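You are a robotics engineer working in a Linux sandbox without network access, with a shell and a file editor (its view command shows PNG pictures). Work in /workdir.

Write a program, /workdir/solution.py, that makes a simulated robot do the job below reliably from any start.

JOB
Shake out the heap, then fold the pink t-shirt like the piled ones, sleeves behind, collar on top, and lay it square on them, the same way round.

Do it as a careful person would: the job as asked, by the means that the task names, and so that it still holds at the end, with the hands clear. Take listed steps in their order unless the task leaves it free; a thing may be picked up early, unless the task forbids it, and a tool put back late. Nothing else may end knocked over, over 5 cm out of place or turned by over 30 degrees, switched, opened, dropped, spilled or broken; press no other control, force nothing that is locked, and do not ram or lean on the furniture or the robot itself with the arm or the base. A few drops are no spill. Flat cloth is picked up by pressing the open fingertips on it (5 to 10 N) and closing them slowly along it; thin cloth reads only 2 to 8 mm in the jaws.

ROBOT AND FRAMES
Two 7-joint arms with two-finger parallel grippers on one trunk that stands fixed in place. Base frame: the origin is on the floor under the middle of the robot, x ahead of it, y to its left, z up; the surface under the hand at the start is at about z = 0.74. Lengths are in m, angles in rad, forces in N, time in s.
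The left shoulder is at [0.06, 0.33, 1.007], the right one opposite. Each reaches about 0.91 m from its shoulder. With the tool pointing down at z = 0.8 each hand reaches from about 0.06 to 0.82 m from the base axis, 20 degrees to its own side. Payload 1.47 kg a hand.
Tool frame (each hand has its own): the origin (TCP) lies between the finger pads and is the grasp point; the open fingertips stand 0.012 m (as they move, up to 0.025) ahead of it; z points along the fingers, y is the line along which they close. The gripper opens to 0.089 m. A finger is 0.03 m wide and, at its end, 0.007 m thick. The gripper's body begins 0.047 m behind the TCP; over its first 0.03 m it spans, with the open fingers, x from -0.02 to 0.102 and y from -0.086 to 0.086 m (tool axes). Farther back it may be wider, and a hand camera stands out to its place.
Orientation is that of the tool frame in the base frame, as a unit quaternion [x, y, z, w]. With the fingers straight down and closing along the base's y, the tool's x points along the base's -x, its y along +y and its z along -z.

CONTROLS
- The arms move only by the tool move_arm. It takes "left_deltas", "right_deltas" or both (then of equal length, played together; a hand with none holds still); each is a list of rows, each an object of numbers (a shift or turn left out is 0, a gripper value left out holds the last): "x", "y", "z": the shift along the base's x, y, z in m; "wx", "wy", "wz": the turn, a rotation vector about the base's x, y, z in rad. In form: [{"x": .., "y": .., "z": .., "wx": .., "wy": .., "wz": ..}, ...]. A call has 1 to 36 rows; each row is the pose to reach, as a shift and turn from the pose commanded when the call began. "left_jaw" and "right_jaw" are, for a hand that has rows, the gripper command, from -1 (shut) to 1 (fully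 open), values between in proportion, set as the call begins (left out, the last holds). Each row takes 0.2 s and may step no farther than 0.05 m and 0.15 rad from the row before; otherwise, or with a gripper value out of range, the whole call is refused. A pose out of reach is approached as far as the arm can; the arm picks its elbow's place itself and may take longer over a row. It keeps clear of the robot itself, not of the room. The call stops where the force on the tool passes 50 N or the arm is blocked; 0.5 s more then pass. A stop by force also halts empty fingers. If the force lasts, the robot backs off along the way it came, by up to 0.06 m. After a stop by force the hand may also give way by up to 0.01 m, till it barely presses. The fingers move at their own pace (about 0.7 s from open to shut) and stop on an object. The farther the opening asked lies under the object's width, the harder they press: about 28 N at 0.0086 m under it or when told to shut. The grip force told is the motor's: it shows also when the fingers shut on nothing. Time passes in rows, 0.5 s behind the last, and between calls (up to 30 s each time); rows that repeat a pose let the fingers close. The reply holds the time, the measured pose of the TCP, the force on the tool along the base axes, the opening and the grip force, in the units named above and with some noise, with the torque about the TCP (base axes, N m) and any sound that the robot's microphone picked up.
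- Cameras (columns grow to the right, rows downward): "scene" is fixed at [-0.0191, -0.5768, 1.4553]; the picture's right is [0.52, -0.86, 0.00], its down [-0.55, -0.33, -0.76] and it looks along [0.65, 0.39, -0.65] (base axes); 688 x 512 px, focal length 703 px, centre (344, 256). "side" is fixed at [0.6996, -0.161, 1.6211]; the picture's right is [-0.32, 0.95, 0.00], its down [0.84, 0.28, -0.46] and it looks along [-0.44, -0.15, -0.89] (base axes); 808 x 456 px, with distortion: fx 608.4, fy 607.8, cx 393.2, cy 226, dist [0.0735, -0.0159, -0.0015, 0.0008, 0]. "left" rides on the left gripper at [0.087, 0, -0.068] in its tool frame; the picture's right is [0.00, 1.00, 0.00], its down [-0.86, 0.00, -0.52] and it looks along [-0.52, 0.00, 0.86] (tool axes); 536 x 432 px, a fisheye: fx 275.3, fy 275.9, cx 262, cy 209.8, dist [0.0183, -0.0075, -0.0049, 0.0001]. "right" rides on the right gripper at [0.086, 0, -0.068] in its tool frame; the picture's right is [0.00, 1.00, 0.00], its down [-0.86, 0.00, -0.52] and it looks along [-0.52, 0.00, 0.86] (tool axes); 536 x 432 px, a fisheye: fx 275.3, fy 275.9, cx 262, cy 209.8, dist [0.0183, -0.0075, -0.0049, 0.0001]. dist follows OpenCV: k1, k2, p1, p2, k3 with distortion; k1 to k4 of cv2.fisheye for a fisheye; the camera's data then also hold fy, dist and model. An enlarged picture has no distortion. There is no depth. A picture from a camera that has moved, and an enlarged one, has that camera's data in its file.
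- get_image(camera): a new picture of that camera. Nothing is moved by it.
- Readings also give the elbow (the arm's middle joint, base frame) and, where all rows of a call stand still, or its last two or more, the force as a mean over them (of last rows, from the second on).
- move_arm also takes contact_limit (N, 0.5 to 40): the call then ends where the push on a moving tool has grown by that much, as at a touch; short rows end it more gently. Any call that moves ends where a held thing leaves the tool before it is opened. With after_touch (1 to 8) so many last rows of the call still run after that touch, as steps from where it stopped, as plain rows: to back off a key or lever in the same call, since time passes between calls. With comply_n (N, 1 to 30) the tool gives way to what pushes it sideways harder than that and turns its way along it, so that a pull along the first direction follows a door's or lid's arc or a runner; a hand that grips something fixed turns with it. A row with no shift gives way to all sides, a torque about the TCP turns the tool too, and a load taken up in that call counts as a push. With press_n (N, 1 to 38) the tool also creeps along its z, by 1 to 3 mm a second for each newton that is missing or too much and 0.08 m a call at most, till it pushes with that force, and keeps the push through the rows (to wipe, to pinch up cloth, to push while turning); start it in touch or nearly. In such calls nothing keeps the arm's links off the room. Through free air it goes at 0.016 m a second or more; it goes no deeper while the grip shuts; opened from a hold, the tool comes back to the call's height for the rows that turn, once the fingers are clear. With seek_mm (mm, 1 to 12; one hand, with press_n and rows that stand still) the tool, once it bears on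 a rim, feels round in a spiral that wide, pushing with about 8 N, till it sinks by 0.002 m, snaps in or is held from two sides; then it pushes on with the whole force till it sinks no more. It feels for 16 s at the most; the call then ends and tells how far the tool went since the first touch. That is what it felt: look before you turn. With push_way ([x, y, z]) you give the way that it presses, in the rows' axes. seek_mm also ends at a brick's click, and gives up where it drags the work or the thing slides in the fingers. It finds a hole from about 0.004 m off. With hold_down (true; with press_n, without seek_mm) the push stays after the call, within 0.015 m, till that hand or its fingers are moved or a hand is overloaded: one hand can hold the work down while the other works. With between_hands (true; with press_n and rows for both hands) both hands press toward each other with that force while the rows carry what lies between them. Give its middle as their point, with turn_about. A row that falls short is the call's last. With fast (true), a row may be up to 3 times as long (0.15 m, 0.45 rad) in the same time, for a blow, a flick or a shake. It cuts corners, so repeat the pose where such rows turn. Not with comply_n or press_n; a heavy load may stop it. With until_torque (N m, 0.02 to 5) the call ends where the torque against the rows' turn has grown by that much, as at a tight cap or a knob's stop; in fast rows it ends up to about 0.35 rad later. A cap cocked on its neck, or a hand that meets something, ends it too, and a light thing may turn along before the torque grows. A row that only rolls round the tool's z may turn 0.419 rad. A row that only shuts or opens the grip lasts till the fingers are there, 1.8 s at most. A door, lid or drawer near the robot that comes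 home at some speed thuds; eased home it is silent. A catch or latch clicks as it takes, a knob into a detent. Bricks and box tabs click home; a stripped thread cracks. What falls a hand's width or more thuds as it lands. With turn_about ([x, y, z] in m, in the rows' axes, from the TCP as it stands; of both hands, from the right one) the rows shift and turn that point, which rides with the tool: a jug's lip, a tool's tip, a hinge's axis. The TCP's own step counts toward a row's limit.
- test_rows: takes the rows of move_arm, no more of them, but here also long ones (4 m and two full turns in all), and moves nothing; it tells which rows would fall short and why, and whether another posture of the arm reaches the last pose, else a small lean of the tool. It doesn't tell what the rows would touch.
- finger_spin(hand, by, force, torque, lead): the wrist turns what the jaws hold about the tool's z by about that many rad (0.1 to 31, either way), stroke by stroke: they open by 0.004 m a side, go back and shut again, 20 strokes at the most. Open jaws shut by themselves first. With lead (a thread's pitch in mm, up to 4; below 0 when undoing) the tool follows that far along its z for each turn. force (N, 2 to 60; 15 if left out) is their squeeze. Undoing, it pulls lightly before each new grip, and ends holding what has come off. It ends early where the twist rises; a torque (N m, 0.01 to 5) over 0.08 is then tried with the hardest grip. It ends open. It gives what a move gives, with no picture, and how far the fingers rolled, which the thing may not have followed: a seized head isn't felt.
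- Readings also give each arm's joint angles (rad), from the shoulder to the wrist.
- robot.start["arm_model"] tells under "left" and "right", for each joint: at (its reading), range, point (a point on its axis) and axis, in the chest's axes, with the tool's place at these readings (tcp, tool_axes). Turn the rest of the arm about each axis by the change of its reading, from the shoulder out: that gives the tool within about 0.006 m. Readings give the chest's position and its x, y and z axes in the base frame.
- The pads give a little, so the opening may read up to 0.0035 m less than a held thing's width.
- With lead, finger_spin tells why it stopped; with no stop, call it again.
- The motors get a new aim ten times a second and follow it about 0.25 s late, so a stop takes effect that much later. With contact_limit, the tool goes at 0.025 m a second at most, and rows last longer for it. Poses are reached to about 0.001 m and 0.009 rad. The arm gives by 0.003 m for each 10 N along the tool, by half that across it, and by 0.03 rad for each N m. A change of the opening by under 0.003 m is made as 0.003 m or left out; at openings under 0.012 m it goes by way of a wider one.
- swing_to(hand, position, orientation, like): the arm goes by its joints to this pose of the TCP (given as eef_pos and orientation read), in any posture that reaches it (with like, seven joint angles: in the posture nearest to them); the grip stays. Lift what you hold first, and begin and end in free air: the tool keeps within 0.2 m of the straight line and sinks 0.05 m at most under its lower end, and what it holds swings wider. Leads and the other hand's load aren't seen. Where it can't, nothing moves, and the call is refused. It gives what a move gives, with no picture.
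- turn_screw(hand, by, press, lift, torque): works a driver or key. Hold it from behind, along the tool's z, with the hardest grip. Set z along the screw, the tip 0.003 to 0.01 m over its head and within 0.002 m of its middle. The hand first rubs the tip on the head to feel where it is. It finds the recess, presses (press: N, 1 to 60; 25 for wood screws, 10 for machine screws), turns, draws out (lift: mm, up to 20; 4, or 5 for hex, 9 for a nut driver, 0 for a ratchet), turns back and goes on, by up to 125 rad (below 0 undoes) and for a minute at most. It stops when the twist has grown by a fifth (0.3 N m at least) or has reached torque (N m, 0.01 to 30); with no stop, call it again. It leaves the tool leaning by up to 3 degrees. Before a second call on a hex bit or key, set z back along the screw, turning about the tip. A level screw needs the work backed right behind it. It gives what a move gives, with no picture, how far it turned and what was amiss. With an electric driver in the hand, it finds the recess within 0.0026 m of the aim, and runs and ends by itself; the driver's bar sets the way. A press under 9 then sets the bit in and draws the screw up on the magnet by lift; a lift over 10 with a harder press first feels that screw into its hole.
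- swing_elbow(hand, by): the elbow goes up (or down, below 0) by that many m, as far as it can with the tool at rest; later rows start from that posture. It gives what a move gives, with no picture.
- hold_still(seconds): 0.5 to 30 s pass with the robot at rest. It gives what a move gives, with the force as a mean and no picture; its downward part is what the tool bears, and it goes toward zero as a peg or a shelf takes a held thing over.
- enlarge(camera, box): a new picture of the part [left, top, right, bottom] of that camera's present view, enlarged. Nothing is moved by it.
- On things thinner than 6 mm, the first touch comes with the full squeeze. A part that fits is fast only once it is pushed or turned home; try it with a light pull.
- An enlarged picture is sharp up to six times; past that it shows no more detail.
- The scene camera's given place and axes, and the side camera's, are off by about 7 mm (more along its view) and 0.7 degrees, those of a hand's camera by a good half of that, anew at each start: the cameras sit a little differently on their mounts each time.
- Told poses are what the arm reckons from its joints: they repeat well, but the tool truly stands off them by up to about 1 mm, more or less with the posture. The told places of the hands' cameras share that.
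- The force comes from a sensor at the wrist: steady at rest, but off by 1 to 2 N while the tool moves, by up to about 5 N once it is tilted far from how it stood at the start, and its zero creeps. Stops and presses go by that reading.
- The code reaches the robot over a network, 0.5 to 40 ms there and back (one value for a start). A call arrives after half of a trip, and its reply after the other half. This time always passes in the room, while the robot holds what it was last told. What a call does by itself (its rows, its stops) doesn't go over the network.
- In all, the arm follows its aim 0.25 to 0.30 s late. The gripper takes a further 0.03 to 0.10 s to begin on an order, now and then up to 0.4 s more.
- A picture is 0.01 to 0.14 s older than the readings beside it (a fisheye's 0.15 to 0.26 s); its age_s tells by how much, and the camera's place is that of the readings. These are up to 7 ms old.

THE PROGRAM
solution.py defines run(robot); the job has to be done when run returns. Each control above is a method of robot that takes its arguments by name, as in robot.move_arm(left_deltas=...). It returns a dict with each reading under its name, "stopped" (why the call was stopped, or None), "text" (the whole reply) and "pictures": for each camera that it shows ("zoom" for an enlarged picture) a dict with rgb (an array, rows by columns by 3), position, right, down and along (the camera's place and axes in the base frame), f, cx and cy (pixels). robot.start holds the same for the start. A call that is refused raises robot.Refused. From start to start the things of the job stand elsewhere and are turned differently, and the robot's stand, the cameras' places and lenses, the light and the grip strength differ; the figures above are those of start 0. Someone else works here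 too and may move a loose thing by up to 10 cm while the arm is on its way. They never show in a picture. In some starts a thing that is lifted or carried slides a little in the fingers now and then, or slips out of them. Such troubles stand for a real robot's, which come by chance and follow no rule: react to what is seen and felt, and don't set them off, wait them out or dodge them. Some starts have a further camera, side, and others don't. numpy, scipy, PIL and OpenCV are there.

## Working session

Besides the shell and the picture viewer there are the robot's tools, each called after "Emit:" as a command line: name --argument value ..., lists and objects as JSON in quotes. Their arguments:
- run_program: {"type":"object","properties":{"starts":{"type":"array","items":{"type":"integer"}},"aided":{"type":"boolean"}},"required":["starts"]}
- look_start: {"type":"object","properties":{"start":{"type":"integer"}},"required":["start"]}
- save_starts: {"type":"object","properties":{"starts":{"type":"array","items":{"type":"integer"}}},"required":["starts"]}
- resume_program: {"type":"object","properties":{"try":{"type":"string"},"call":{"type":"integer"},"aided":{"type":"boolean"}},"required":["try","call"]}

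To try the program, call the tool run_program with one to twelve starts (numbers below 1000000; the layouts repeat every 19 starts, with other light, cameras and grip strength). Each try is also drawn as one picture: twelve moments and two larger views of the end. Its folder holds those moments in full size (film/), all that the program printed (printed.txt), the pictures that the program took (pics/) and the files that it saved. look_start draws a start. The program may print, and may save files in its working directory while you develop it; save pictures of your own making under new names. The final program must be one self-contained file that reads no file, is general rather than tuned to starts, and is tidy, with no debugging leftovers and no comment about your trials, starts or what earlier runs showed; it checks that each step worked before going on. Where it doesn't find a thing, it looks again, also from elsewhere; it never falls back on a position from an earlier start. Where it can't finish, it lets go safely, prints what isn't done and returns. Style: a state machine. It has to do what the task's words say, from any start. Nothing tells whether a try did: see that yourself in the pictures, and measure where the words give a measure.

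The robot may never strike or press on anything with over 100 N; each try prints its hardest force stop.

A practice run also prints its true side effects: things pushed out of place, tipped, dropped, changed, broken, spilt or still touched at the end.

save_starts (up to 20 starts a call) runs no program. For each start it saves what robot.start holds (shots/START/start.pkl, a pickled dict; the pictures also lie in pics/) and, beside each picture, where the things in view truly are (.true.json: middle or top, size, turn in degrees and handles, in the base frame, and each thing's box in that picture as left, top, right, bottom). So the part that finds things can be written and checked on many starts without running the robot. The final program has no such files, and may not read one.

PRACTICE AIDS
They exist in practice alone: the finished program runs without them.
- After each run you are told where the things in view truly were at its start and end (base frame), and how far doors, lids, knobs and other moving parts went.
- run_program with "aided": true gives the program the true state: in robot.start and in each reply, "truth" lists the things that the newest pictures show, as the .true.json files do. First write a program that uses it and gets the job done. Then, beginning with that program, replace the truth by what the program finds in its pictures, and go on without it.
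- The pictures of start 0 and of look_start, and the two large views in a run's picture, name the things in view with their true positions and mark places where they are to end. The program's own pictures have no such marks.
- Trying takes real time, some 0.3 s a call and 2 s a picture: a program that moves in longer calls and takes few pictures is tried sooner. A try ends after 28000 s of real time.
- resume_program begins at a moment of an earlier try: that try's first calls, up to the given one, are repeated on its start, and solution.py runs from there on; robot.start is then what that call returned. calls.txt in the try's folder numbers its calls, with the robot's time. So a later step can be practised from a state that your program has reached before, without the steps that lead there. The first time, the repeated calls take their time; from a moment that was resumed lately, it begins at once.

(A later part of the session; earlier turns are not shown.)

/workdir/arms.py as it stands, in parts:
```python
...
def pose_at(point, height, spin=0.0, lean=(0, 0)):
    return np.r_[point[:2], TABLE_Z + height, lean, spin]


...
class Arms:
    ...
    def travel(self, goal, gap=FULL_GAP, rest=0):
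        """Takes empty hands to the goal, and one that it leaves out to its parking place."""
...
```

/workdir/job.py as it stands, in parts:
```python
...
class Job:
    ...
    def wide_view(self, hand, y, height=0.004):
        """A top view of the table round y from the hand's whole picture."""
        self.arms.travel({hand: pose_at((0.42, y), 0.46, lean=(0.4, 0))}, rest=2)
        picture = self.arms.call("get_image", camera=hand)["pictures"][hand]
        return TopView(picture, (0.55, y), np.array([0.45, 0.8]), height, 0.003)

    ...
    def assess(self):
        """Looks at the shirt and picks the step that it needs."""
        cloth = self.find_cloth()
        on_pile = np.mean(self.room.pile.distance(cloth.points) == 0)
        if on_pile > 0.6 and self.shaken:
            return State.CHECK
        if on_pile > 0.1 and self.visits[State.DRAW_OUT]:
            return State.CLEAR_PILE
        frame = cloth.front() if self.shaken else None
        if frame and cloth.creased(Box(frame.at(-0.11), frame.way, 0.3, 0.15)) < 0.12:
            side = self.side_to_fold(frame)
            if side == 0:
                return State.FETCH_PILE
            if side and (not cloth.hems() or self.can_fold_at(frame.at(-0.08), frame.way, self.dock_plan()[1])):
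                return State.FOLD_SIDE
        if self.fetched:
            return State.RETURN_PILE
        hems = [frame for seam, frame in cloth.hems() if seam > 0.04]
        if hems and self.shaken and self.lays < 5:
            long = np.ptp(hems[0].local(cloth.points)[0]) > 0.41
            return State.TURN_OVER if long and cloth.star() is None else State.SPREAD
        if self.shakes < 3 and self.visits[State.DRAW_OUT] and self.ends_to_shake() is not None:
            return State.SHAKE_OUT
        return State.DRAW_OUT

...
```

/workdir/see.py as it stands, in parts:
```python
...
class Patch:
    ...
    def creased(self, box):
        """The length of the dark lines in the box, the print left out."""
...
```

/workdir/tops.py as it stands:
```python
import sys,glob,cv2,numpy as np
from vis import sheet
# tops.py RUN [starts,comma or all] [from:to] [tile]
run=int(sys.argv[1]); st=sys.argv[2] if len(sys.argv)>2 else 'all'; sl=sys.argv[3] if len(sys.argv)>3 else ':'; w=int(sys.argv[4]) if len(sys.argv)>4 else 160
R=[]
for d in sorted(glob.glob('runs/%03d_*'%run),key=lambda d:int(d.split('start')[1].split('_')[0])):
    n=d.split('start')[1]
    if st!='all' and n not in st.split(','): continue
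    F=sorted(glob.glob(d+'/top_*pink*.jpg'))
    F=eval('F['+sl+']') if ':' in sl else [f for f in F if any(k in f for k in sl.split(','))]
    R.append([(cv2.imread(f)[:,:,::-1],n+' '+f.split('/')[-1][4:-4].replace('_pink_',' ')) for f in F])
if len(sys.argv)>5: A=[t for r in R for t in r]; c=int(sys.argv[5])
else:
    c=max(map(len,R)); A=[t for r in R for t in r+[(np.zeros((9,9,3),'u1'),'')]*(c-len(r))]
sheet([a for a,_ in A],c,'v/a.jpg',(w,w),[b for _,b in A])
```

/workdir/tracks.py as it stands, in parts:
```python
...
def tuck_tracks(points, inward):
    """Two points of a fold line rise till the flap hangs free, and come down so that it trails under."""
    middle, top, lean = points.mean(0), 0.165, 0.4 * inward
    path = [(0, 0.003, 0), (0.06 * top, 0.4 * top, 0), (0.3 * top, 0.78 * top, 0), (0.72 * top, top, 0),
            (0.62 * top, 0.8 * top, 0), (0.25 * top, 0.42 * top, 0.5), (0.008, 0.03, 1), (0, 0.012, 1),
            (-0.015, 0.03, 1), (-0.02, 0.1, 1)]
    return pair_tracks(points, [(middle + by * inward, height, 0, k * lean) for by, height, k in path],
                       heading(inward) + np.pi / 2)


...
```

View /workdir/v/a.jpg

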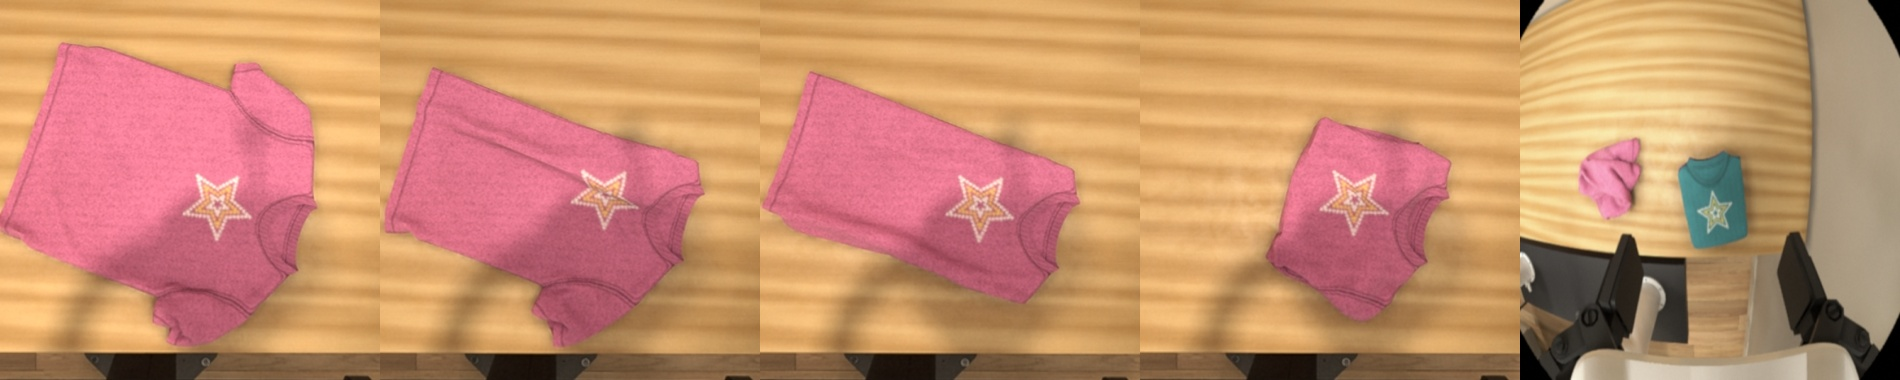

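```bash
cd /workdir; python - <<'E'
s=open('tracks.py').read()
s=s.replace("""(0.25 * top, 0.42 * top, 0.5), (0.008, 0.03, 1), (0, 0.012, 1),
            (-0.015, 0.03, 1), (-0.02, 0.1, 1)]""","""(0.22 * top, 0.42 * top, 0.5), (-0.005, 0.03, 1), (-0.016, 0.012, 1),
            (-0.03, 0.03, 1), (-0.035, 0.1, 1)]""")
open('tracks.py','w').write(s)
s=open('job.py').read()
s=s.replace("self.arms.travel({hand: pose_at((0.42, y), 0.46, lean=(0.4, 0))}, rest=2)","self.arms.travel({hand: pose_at((0.4, y), 0.46, lean=(0.35, 0))}, gap=0, rest=2)")
s=s.replace("if frame and cloth.creased(Box(frame.at(-0.11), frame.way, 0.3, 0.15)) < 0.12:","if frame:")
open('job.py','w').write(s)
E
```

```text
(no output)
```

Emit:
run_program --starts '[76,77,78,79,80,81,82,83,85,87]' --aided true

```text
start 76: the program ran to its end; ended at 69 s after 40 calls; force stops 0; side effects: none; picture: runs/022_start76/film.png
truly, at the start (base frame, m): pink t-shirt middle [0.555, -0.416, 0.766], its own corners (two of the hem, then the upper outer ends) [[0.572, -0.425, 0.741], [0.543, -0.364, 0.741], [0.525, -0.326, 0.745], [0.614, -0.496, 0.741]], the middle of its top edge [0.565, -0.302, 0.741], 23% lying open; folded teal t-shirt middle [0.441, -0.633, 0.771], turned -89.0 degrees; folded purple t-shirt middle [0.448, -0.632, 0.75], turned -90.0 degrees
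truly, at the end (base frame, m): pink t-shirt middle [0.631, -0.007, 0.753], its own corners (two of the hem, then the upper outer ends) [[0.503, 0.005, 0.748], [0.651, -0.231, 0.744], [0.642, -0.211, 0.745], [0.666, 0.212, 0.766]], the middle of its top edge [0.567, 0.025, 0.747], 31% lying open

start 77: the program ran to its end; ended at 71 s after 42 calls; force stops 0; side effects: none; picture: runs/022_start77/film.png
truly, at the start (base frame, m): pink t-shirt middle [0.473, -0.442, 0.766], its own corners (two of the hem, then the upper outer ends) [[0.491, -0.448, 0.741], [0.454, -0.392, 0.741], [0.431, -0.357, 0.745], [0.542, -0.512, 0.741]], the middle of its top edge [0.467, -0.327, 0.741], 24% lying open; folded teal t-shirt middle [0.402, -0.798, 0.771], turned -121.0 degrees; folded purple t-shirt middle [0.406, -0.796, 0.75], turned -122.0 degrees
truly, at the end (base frame, m): pink t-shirt middle [0.627, -0.075, 0.754], its own corners (two of the hem, then the upper outer ends) [[0.499, -0.074, 0.749], [0.648, -0.304, 0.742], [0.659, -0.271, 0.752], [0.648, 0.138, 0.761]], the middle of its top edge [0.575, -0.037, 0.746], 32% lying open

start 78: the program ran to its end; ended at 173 s after 94 calls; force stops 0; side effects: none; picture: runs/022_start78/film.png
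truly, at the start (base frame, m): pink t-shirt middle [0.481, 0.069, 0.766], its own corners (two of the hem, then the upper outer ends) [[0.5, 0.065, 0.741], [0.459, 0.118, 0.741], [0.432, 0.15, 0.745], [0.556, 0.005, 0.741]], the middle of its top edge [0.466, 0.183, 0.741], 24% lying open; folded teal t-shirt middle [0.349, -0.228, 0.771], turned -81.0 degrees; folded purple t-shirt middle [0.357, -0.22, 0.75], turned -82.0 degrees
truly, at the end (base frame, m): pink t-shirt middle [0.456, 0.098, 0.748], its own corners (two of the hem, then the upper outer ends) [[0.231, 0.143, 0.742], [0.237, 0.029, 0.745], [0.55, 0.114, 0.741], [0.565, 0.091, 0.753]], the middle of its top edge [0.652, 0.104, 0.742], 57% lying open; folded teal t-shirt middle [0.349, -0.228, 0.771], turned -81.0 degrees; folded purple t-shirt middle [0.357, -0.22, 0.75], turned -82.0 degrees

start 79: the program ran to its end; ended at 229 s after 122 calls; force stops 0; side effects: tee pile was pushed out of place; picture: runs/022_start79/film.png
truly, at the start (base frame, m): pink t-shirt middle [0.4, -0.232, 0.766], its own corners (two of the hem, then the upper outer ends) [[0.417, -0.239, 0.741], [0.385, -0.181, 0.741], [0.364, -0.144, 0.745], [0.464, -0.308, 0.741]], the middle of its top edge [0.403, -0.117, 0.741], 24% lying open; folded teal t-shirt middle [0.343, -0.56, 0.771], turned -80.0 degrees; folded purple t-shirt middle [0.351, -0.552, 0.75], turned -81.0 degrees
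truly, at the end (base frame, m): pink t-shirt middle [0.297, -0.462, 0.793], its own corners (two of the hem, then the upper outer ends) [[0.384, -0.38, 0.789], [0.416, -0.534, 0.797], [0.356, -0.45, 0.791], [0.34, -0.445, 0.792]], the middle of its top edge [0.4, -0.44, 0.784], 30% lying open; folded teal t-shirt middle [0.319, -0.456, 0.771], turned -81.0 degrees; folded purple t-shirt middle [0.329, -0.452, 0.75], turned -81.0 degrees

start 80: the program ran to its end; ended at 205 s after 108 calls; force stops 0; side effects: none; picture: runs/022_start80/film.png
truly, at the start (base frame, m): pink t-shirt middle [0.593, -0.066, 0.766], its own corners (two of the hem, then the upper outer ends) [[0.607, -0.079, 0.741], [0.598, -0.013, 0.741], [0.592, 0.029, 0.745], [0.625, -0.16, 0.741]], the middle of its top edge [0.638, 0.04, 0.741], 24% lying open; folded teal t-shirt middle [0.61, -0.306, 0.771], turned -89.0 degrees; folded purple t-shirt middle [0.617, -0.305, 0.75], turned -90.0 degrees
truly, at the end (base frame, m): pink t-shirt middle [0.587, -0.306, 0.795], its own corners (two of the hem, then the upper outer ends) [[0.672, -0.203, 0.792], [0.704, -0.357, 0.793], [0.627, -0.298, 0.787], [0.646, -0.284, 0.792]], the middle of its top edge [0.69, -0.28, 0.784], 30% lying open; folded teal t-shirt middle [0.6, -0.305, 0.771], turned -75.0 degrees; folded purple t-shirt middle [0.599, -0.299, 0.75], turned -75.0 degrees

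start 81: the program ran to its end; ended at 144 s after 73 calls; force stops 0; side effects: none; picture: runs/022_start81/film.png
truly, at the start (base frame, m): pink t-shirt middle [0.42, 0.003, 0.766], its own corners (two of the hem, then the upper outer ends) [[0.434, -0.011, 0.741], [0.426, 0.056, 0.741], [0.42, 0.097, 0.745], [0.451, -0.091, 0.741]], the middle of its top edge [0.466, 0.108, 0.741], 24% lying open; folded teal t-shirt middle [0.457, -0.325, 0.771], turned -99.0 degrees; folded purple t-shirt middle [0.463, -0.333, 0.75], turned -100.0 degrees
truly, at the end (base frame, m): pink t-shirt middle [0.468, 0.074, 0.748], its own corners (two of the hem, then the upper outer ends) [[0.437, 0.297, 0.742], [0.374, 0.283, 0.742], [0.502, -0.036, 0.741], [0.477, -0.043, 0.749]], the middle of its top edge [0.521, -0.111, 0.742], 52% lying open; folded teal t-shirt middle [0.457, -0.325, 0.771], turned -99.0 degrees; folded purple t-shirt middle [0.463, -0.333, 0.75], turned -100.0 degrees

start 82: the program ran to its end; ended at 3 s after 1 calls; force stops 0; side effects: none; picture: runs/022_start82/film.png
truly, at the start (base frame, m): pink t-shirt middle [0.524, 0.118, 0.766], its own corners (two of the hem, then the upper outer ends) [[0.543, 0.12, 0.741], [0.488, 0.158, 0.741], [0.454, 0.182, 0.745], [0.615, 0.079, 0.741]], the middle of its top edge [0.476, 0.223, 0.741], 24% lying open; folded teal t-shirt middle [0.437, -0.236, 0.771], turned -96.0 degrees; folded purple t-shirt middle [0.444, -0.241, 0.75], turned -97.0 degrees
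truly, at the end (base frame, m): pink t-shirt middle [0.524, 0.118, 0.766], its own corners (two of the hem, then the upper outer ends) [[0.543, 0.12, 0.741], [0.488, 0.158, 0.741], [0.454, 0.182, 0.745], [0.615, 0.079, 0.741]], the middle of its top edge [0.476, 0.223, 0.741], 24% lying open; folded teal t-shirt middle [0.437, -0.236, 0.771], turned -96.0 degrees; folded purple t-shirt middle [0.444, -0.241, 0.75], turned -97.0 degrees

start 83: the program ran to its end; ended at 224 s after 113 calls; force stops 0; side effects: none; picture: runs/022_start83/film.png
truly, at the start (base frame, m): pink t-shirt middle [0.56, 0.079, 0.766], its own corners (two of the hem, then the upper outer ends) [[0.576, 0.069, 0.741], [0.553, 0.132, 0.741], [0.538, 0.171, 0.745], [0.612, -0.005, 0.741]], the middle of its top edge [0.58, 0.192, 0.741], 24% lying open; folded teal t-shirt middle [0.46, -0.198, 0.771], turned -94.0 degrees; folded purple t-shirt middle [0.466, -0.201, 0.75], turned -95.0 degrees
truly, at the end (base frame, m): pink t-shirt middle [0.441, -0.214, 0.789], its own corners (two of the hem, then the upper outer ends) [[0.551, -0.133, 0.793], [0.535, -0.335, 0.754], [0.506, -0.28, 0.787], [0.473, -0.209, 0.786]], the middle of its top edge [0.541, -0.205, 0.789], 32% lying open; folded teal t-shirt middle [0.46, -0.198, 0.771], turned -94.0 degrees; folded purple t-shirt middle [0.466, -0.201, 0.75], turned -95.0 degrees

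start 85: the program ran to its end; ended at 216 s after 113 calls; force stops 0; side effects: none; picture: runs/022_start85/film.png
truly, at the start (base frame, m): pink t-shirt middle [0.512, 0.03, 0.766], its own corners (two of the hem, then the upper outer ends) [[0.527, 0.019, 0.741], [0.51, 0.083, 0.741], [0.498, 0.124, 0.745], [0.556, -0.059, 0.741]], the middle of its top edge [0.542, 0.141, 0.741], 24% lying open; folded teal t-shirt middle [0.559, -0.263, 0.771], turned -77.0 degrees; folded purple t-shirt middle [0.566, -0.255, 0.75], turned -78.0 degrees
truly, at the end (base frame, m): pink t-shirt middle [0.541, -0.262, 0.792], its own corners (two of the hem, then the upper outer ends) [[0.607, -0.153, 0.784], [0.662, -0.329, 0.801], [0.611, -0.378, 0.787], [0.606, -0.198, 0.79]], the middle of its top edge [0.651, -0.24, 0.786], 34% lying open; folded teal t-shirt middle [0.559, -0.263, 0.771], turned -77.0 degrees; folded purple t-shirt middle [0.566, -0.255, 0.75], turned -78.0 degrees

start 87: the program ran to its end; ended at 61 s after 32 calls; force stops 0; side effects: tee is still touched; picture: runs/022_start87/film.png
truly, at the start (base frame, m): pink t-shirt middle [0.572, -0.449, 0.766], its own corners (two of the hem, then the upper outer ends) [[0.589, -0.459, 0.741], [0.565, -0.396, 0.741], [0.55, -0.357, 0.745], [0.625, -0.533, 0.741]], the middle of its top edge [0.591, -0.336, 0.741], 24% lying open; folded teal t-shirt middle [0.559, -0.751, 0.771], turned -67.0 degrees; folded purple t-shirt middle [0.565, -0.749, 0.75], turned -68.0 degrees
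truly, at the end (base frame, m): pink t-shirt middle [0.483, 0.156, 0.966], its own corners (two of the hem, then the upper outer ends) [[0.435, 0.257, 0.919], [0.428, 0.065, 0.762], [0.495, 0.145, 0.754], [0.487, 0.179, 1.199]], the middle of its top edge [0.501, 0.227, 0.964], 12% lying open
```

```bash
cd /workdir; for s in 76 77 78 79 80 81 82 83 85 87; do echo "$s: $(grep '^==\|^!!' runs/022_start$s/log.txt | sed 's/ \[[0-9]*\] t=.*//;s/== //' | tr '\n' ' ' | cut -c1-330)"; done; python tops.py 22 76,77,78,79,80,81,83,85 1: 190
```

```text
76: survey draw_out shake_out !! Not done: DRAW_OUT failed too often, so the pink t-shirt is not folded neatly on the pile. 
77: survey draw_out shake_out !! Not done: DRAW_OUT failed too often, so the pink t-shirt is not folded neatly on the pile. 
78: survey draw_out shake_out shake_out spread fold_side fold_side fetch_pile stack !! STOP stack the arms cannot follow any plan !! The pink t-shirt lies folded on the pile. 
79: survey draw_out shake_out shake_out spread fold_side fold_side fetch_pile fetch_pile stack check return_pile check !! The pink t-shirt lies folded on the pile. 
80: survey draw_out shake_out spread fold_side fold_side fetch_pile fetch_pile stack check return_pile check !! The pink t-shirt lies folded on the pile. 
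81: survey draw_out shake_out spread fold_side fold_side fetch_pile !! STOP fetch_pile stopped in row 7 (right hand): the arm was blocked (forearm on something outside); the commanded pose is now the measured one !! The pink t-shirt lies folded on the pile. 
82: survey !! STOP survey stopped in row 7 (right hand): the arm was blocked; the commanded pose is now the measured one !! The pink t-shirt lies folded on the pile. 
83: survey draw_out shake_out shake_out spread fold_side fold_side fold_side fetch_pile stack check !! The pink t-shirt lies folded on the pile. 
85: survey draw_out shake_out shake_out spread fold_side fold_side fold_side fetch_pile stack check !! The pink t-shirt lies folded on the pile. 
87: survey draw_out shake_out !! STOP shake_out a hand holds no cloth !! The pink t-shirt lies folded on the pile. 
```

View /workdir/v/a.jpg

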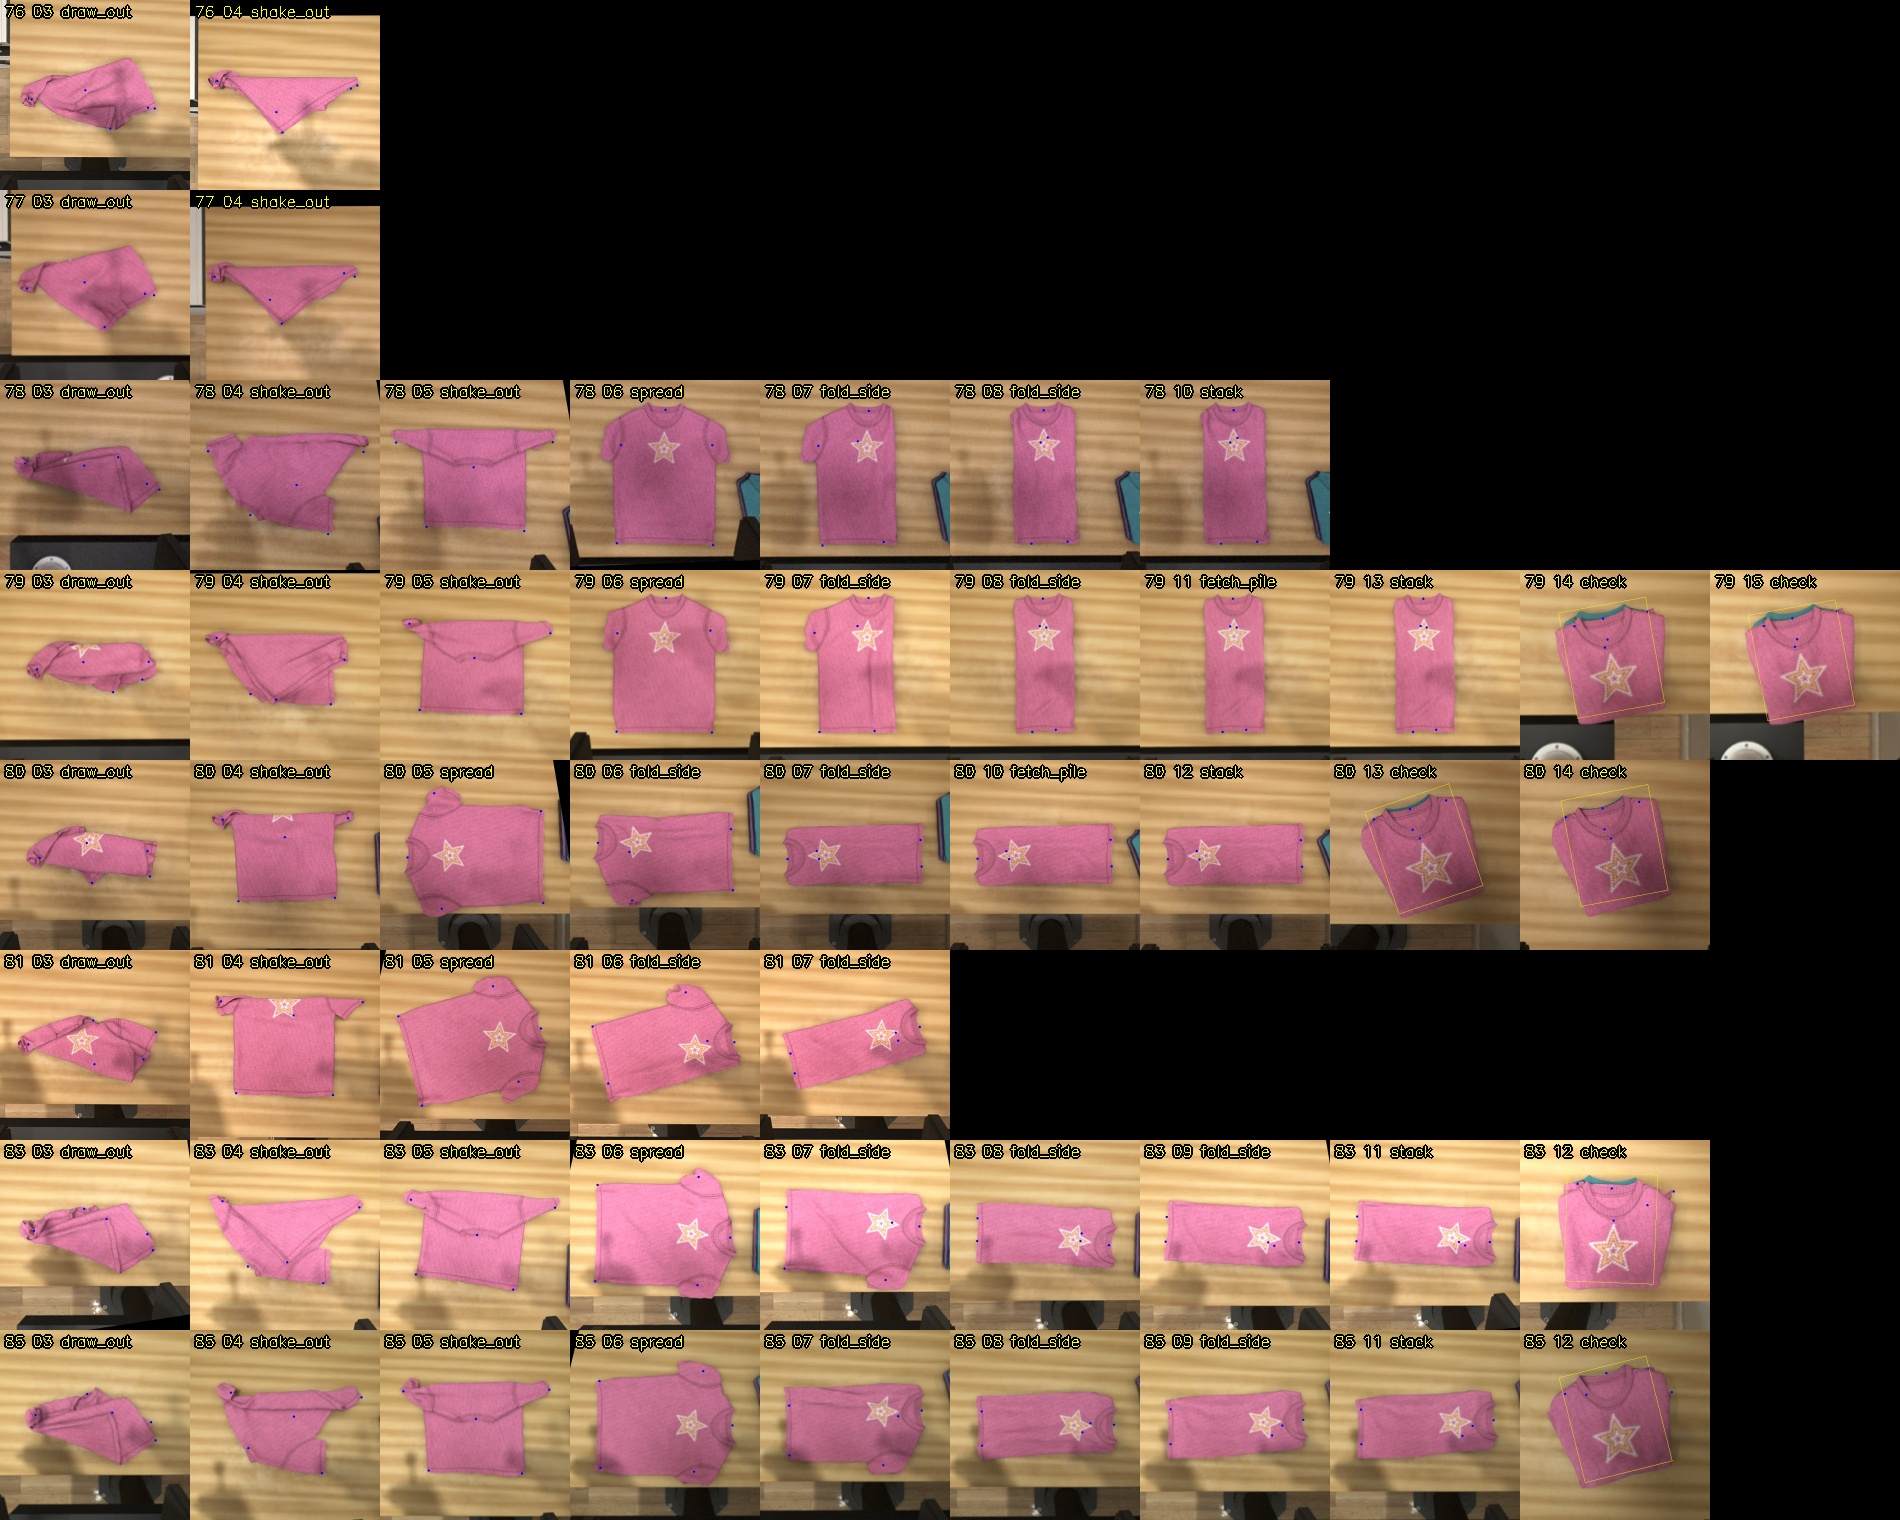

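```bash
cd /workdir; c(){ cut -c1-235; }; echo 82; cat runs/022_start82/log.txt | c; echo 81; tail -7 runs/022_start81/log.txt | c; echo 78; tail -9 runs/022_start78/log.txt | c; echo 87; tail -7 runs/022_start87/log.txt | c; echo 79; sed -n '/== stack/,$p' runs/022_start79/log.txt | c
```

```text
82
== survey [0] t=0.0
  [1 t=2.6] l[0.374 0.314 1.065] [-0.   0.  -1.9] F[ 0.  0. -0.] g0.0888 | r[ 0.423 -0.197  1.071] [ 0.1 -0.   2. ] F[ 0. -0. -0.] g0.0 stopped in row 7 (right hand): the arm was blocked; the commanded pose is now the measured
     > the right forearm leant on something, up to 53 N
     > hardest press of base, trunk or arm so far: 52 N
     > stops so far: 1
!! STOP survey stopped in row 7 (right hand): the arm was blocked; the commanded pose is now the measured one
!! The pink t-shirt lies folded on the pile.
81
   sides [-0.1   -0.099 -0.1   -0.099 -0.098 -0.095 -0.093 -0.091  0.082  0.082  0.082  0.082  0.081  0.082  0.089  0.095]
== fetch_pile [72] t=142.1
  [73 t=144.2] l[0.36 0.4  1.05] [-0.  0. -0.] F[0. 0. 0.] g0.0252 | r[ 0.408 -0.314  1.082] [0.3 0.  0. ] F[ 1. -0.  0.] g0.0888 stopped in row 7 (right hand): the arm was blocked (forearm on something outside); the com
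     > the right forearm leant on something, up to 26 N
     > stops so far: 1
!! STOP fetch_pile stopped in row 7 (right hand): the arm was blocked (forearm on something outside); the commanded pose is now the measured one
!! The pink t-shirt lies folded on the pile.
78
  [89 t=167.3] l[0.36 0.4  1.05] [0. 0. 0.] F[-0.  0. -0.] g0.0252 | r[0.397 0.1   1.18 ] [ 0.3 -0.  -0. ] F[0. 0. 0.] g0.0888 
LOOK 10 [90] at [0.447 0.099] area 0.086 hems [] front (0.537,0.101,1,0.000x0.000) 0.0 {'lies_open': 0.57, 'top_z': 0.769}
   sides [-0.103 -0.098 -0.097 -0.096 -0.097 -0.099 -0.098 -0.099  0.099  0.101  0.102  0.1    0.098  0.095  0.097  0.103]
  [91 t=169.9] l[0.449 0.185 0.833] [-0.  -0.1 -1.6] F[ 0. -0. -0.] g0.0404 | r[0.453 0.013 0.833] [-0.   0.3 -1.6] F[0. 0. 0.] g0.0404 
  [92 test] left hand would fall short: row 9, 10, 11 (row 9: the arm would meet the other arm; short by 0.019 m and 0.035 rad; no clear posture reaches the last pose from here; it does with the tool turned by [-0.192, 0.157, -0.087] r
  [93 t=172.9] l[0.45  0.186 0.834] [ 0.  -0.4 -1.5] F[ 0. -0. -0.] g0.0404 | r[0.453 0.015 0.833] [-0.   0.4  1.6] F[-0.  0.  0.] g0.0404 
  [94 test] right hand would fall short: row 11 (row 11: the arm would meet the robot's body; short by 0.048 m and 0.157 rad; another posture of the arm reaches the last pose)
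!! STOP stack the arms cannot follow any plan
!! The pink t-shirt lies folded on the pile.
87
  [28 t=49.9] l[0.49  0.166 0.744] [ 0.  -0.  -1.6] F[-0.  1.  6.] g0.0353 | r[ 0.465 -0.23   0.743] [0.  0.  1.5] F[ 0. -0.  6.] g0.0353 
  [29 t=55.4] l[0.491 0.165 0.745] [ 0.  -0.  -1.6] F[0. 0. 7.] g0.0059 | r[ 0.466 -0.229  0.744] [0.  0.  1.5] F[1. 0. 7.] g0.0059 
  [30 t=58.1] l[0.487 0.155 1.176] [-0.   0.  -1.6] F[ 0. -0.  0.] g0.0059 | r[ 0.487 -0.242  1.176] [-0.  -0.   1.6] F[0. 0. 0.] g0.0053 
  [31 t=60.6] l[0.491 0.205 1.181] [-0.   0.  -1.6] F[ 0.  0. -0.] g0.0056 | r[ 0.49  -0.292  1.18 ] [0.  0.  1.6] F[0. 0. 0.] g0.0 stopped in row 11 (right hand): the held thing left the tool; the commanded pose is now th
  [32 t=61.4] l[0.49  0.197 1.18 ] [ 0.  -0.  -1.6] F[-0.  0. -0.] g0.0056 | r[ 0.489 -0.286  1.18 ] [0.  0.  1.6] F[ 0. -0.  0.] g0.0 
!! STOP shake_out a hand holds no cloth
!! The pink t-shirt lies folded on the pile.
79
== stack [100] t=185.3
  [101 t=187.7] l[0.36  0.401 1.05 ] [-0. -0.  0.] F[ 0. -0. -0.] g0.0256 | r[ 0.395 -0.006  1.18 ] [ 0.3  0.  -0. ] F[0. 0. 0.] g0.0887 
LOOK 13 [102] at [ 0.445 -0.005] area 0.078 hems [] front (0.535,-0.002,0,0.000x0.000) 0.0 {'lies_open': 0.53, 'top_z': 0.77}
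   sides [-0.094 -0.096 -0.096 -0.096 -0.094 -0.093 -0.094 -0.093  0.089  0.089  0.088  0.088  0.089  0.087  0.09   0.093]
  [103 t=191.2] l[0.447 0.075 0.833] [ 0.  -0.2 -1.6] F[ 0. -0.  0.] g0.0396 | r[ 0.449 -0.085  0.833] [-0.   0.3 -1.6] F[-0. -0.  0.] g0.04 
  [105 t=193.2] l[0.447 0.074 0.752] [-0.  -0.2 -1.6] F[ 0. -0.  0.] g0.0396 | r[ 0.45  -0.086  0.752] [-0.   0.3 -1.6] F[ 0. -0.  0.] g0.0403 
  [106 t=194.8] l[0.449 0.071 0.742] [ 0.  -0.2 -1.6] F[-2.  2. 11.] g0.04 | r[ 0.451 -0.083  0.744] [ 0.   0.3 -1.6] F[-2. -2. 10.] g0.0409 
  [107 t=200.4] l[0.449 0.07  0.743] [ 0.  -0.2 -1.6] F[0. 0. 8.] g0.0052 | r[ 0.451 -0.082  0.745] [ 0.   0.3 -1.6] F[-1. -0.  9.] g0.0068 
  [108 t=202.8] l[0.445 0.077 1.02 ] [-0.  -0.1 -1.6] F[ 0. -1. -0.] g0.0049 | r[ 0.448 -0.086  1.019] [-0.   0.3 -1.6] F[ 0.  0. -0.] g0.0065 
  [109 t=206.9] l[ 0.443 -0.354  1.026] [ 0.2 -0.4 -1.4] F[ 0. -0. -0.] g0.0049 | r[ 0.472 -0.511  1.027] [-0.   0.  -1.4] F[0. 0. 0.] g0.0065 
  [110 t=211.1] l[ 0.201 -0.397  0.799] [-0.1 -0.4 -1.4] F[-0.  0.  0.] g0.0049 | r[ 0.23  -0.555  0.799] [ 0.4  0.1 -1.4] F[0. 0. 0.] g0.0065 
  [111 t=212.1] l[ 0.201 -0.397  0.799] [-0.1 -0.4 -1.4] F[-0. -0.  0.] g0.0248 | r[ 0.23  -0.555  0.799] [ 0.4  0.1 -1.4] F[0. 0. 0.] g0.0252 
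  [112 t=214.8] l[ 0.181 -0.401  0.881] [-0.4 -0.4 -1.4] F[ 0. -0. -0.] g0.0248 | r[ 0.211 -0.559  0.881] [ 0.3  0.1 -1.4] F[0. 0. 0.] g0.0252 
== check [112] t=214.8
  [113 t=217.8] l[0.361 0.4   1.05 ] [ 0.  0. -0.] F[ 0. -0.  0.] g0.0248 | r[ 0.272 -0.456  1.08 ] [0.3 0.  0. ] F[0. 0. 0.] g0.0887 
LOOK 14 [114] at [ 0.306 -0.464] area 0.045 hems [] front None None {'lies_open': 0.29, 'top_z': 0.819}
   misfit [-0.015  0.02   0.015  0.031] (0.307,-0.471,-77,0.233x0.226)
== return_pile [114] t=217.8
  [115 t=219.7] l[0.36  0.4   1.051] [0. 0. 0.] F[ 0. -0. -0.] g0.0248 | r[ 0.469 -0.432  0.86 ] [-0.3 -0.1  0.2] F[ 0. -0.  0.] g0.0887 
  [117 t=220.9] r[ 0.469 -0.43   0.799] [-0.3 -0.1  0.2] F[-0. -0.  0.] g0.0887 
  [118 t=224.6] r[ 0.468 -0.43   0.733] [-0.3 -0.1  0.2] F[-0.  0.  1.] g0.0887 stopped in row 8 (right hand): the force on the tool changed by as much as was asked; the 
  [119 t=226.1] r[ 0.452 -0.433  0.738] [-0.3 -0.1  0.2] F[ 0. -0.  0.] g0.0887 
  [120 t=227.3] r[ 0.452 -0.434  0.869] [-0.3 -0.1  0.2] F[-1.  0.  0.] g0.0887 
== check [120] t=227.3
  [121 t=229.1] l[0.36 0.4  1.05] [-0.  0. -0.] F[ 0. -0.  0.] g0.0248 | r[ 0.27  -0.459  1.08 ] [0.2 0.  0. ] F[0. 0. 0.] g0.0887 
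LOOK 15 [122] at [ 0.301 -0.467] area 0.045 hems [] front None None {'lies_open': 0.3, 'top_z': 0.819}
   misfit [-0.008  0.015  0.014  0.031] (0.303,-0.473,-76,0.232x0.227)
!! The pink t-shirt lies folded on the pile.
```

```bash
cd /workdir; python tops.py 22 79,80,83,85 check 470 4; for s in 80 83 85; do sed -n '/== stack/,/== check/p' runs/022_start$s/log.txt | cut -c1-200 | sed -n '3p;7,11p'; grep misfit runs/022_start$s/log.txt; done
```

```text
LOOK 12 [88] at [0.527 0.043] area 0.079 hems [] front (0.526,0.134,91,0.000x0.000) 0.0 {'lies_open': 0.53, 'top_z': 0.77}
  [92 t=172.0] l[0.452 0.046 0.746] [0.4 0.  0. ] F[-2.  2. 10.] g0.038 | r[0.607 0.048 0.742] [-0.1 -0.   0. ] F[-1. -1.  9.] g0.0409 
  [93 t=177.5] l[0.452 0.046 0.746] [ 0.4 -0.   0. ] F[-1.  2. 10.] g0.0049 | r[0.608 0.049 0.743] [-0.1 -0.   0. ] F[1. 0. 8.] g0.0065 
  [94 t=180.0] l[0.445 0.049 1.02 ] [ 0.3 -0.1  0. ] F[ 0.  0. -0.] g0.0049 | r[0.605 0.049 1.018] [-0.1  0.3  0. ] F[-1.  1.  0.] g0.0049 
  [95 t=184.3] l[ 0.62  -0.21   1.025] [ 0.3 -0.4 -1.2] F[ 1.  0. -0.] g0.004 | r[ 0.672 -0.362  1.025] [ 0.   0.1 -1.2] F[-0.  1. -1.] g0.0049 
  [96 t=187.9] l[ 0.389 -0.289  0.8  ] [ 0.3 -0.  -1.2] F[0. 1. 1.] g0.004 | r[ 0.44  -0.441  0.799] [ 0.3  0.4 -1.2] F[-2.  2.  0.] g0.0043 
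   misfit [-0.01   0.016  0.027  0.019] (0.502,-0.329,107,0.233x0.230)
   misfit [-0.016  0.025  0.033  0.014] (0.591,-0.302,104,0.234x0.229)
LOOK 11 [101] at [0.51  0.166] area 0.080 hems [] front (0.501,0.079,-93,0.000x0.000) 0.0 {'lies_open': 0.53, 'top_z': 0.769}
  [105 t=202.7] l[0.589 0.157 0.742] [-0.1  0.  -0.1] F[-1.  2. 10.] g0.0399 | r[0.434 0.169 0.746] [ 0.4 -0.  -0.1] F[-2. -2.  9.] g0.0399 
  [106 t=208.2] l[0.59  0.156 0.743] [-0.1  0.  -0.1] F[ 1.  1. 10.] g0.0076 | r[0.436 0.169 0.747] [ 0.4 -0.  -0.1] F[-1.  0. 10.] g0.004 
  [107 t=210.6] l[0.589 0.16  1.022] [-0.2 -0.2 -0.1] F[ 1.  0. -1.] g0.0069 | r[0.428 0.163 1.022] [ 0.1  0.3 -0.1] F[-0.  0. -1.] g0.0036 
  [108 t=215.3] l[ 0.601 -0.129  1.028] [ 0.1 -0.2  1.5] F[0. 0. 0.] g0.0063 | r[ 0.594 -0.288  1.028] [-0.   0.2  1.5] F[-0.  0. -0.] g0.0036 
  [109 t=219.4] l[ 0.352 -0.118  0.799] [ 0.5 -0.3  1.5] F[1. 1. 1.] g0.0059 | r[ 0.347 -0.279  0.798] [0.2 0.  1.5] F[ 0. -0.  0.] g0.0036 
   misfit [-0.013  0.017  0.015  0.039] (0.443,-0.217,-89,0.244x0.226)
LOOK 11 [101] at [0.494 0.137] area 0.082 hems [] front (0.501,0.045,-87,0.000x0.000) 0.0 {'lies_open': 0.54, 'top_z': 0.767}
  [105 t=193.7] l[0.575 0.136 0.744] [-0.2 -0.   0.1] F[-1.  2.  9.] g0.04 | r[0.418 0.125 0.744] [0.3 0.  0.1] F[-2. -1.  8.] g0.0404 
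  [106 t=199.3] l[0.576 0.136 0.744] [-0.2 -0.   0.1] F[-0.  1.  8.] g0.0048 | r[0.419 0.126 0.745] [0.3 0.  0.1] F[-0. -0.  9.] g0.004 
  [107 t=201.6] l[0.575 0.136 1.021] [-0.1 -0.2  0.1] F[-0.  0. -0.] g0.0044 | r[0.409 0.122 1.019] [0.2 0.1 0.1] F[-0.  0. -1.] g0.004 
  [108 t=207.0] l[ 0.669 -0.146  1.026] [ 0.3 -0.3  1.8] F[ 0.  1. -0.] g0.004 | r[ 0.709 -0.307  1.026] [0.1 0.  1.8] F[ 0.  0. -0.] g0.0036 
  [109 t=210.9] l[ 0.43  -0.204  0.799] [ 0.5 -0.1  1.8] F[0. 1. 0.] g0.004 | r[ 0.47  -0.366  0.799] [0.3 0.2 1.8] F[0. 1. 0.] g0.0036 
   misfit [-0.008  0.014  0.041  0.03 ] (0.543,-0.257,-75,0.259x0.233)
```

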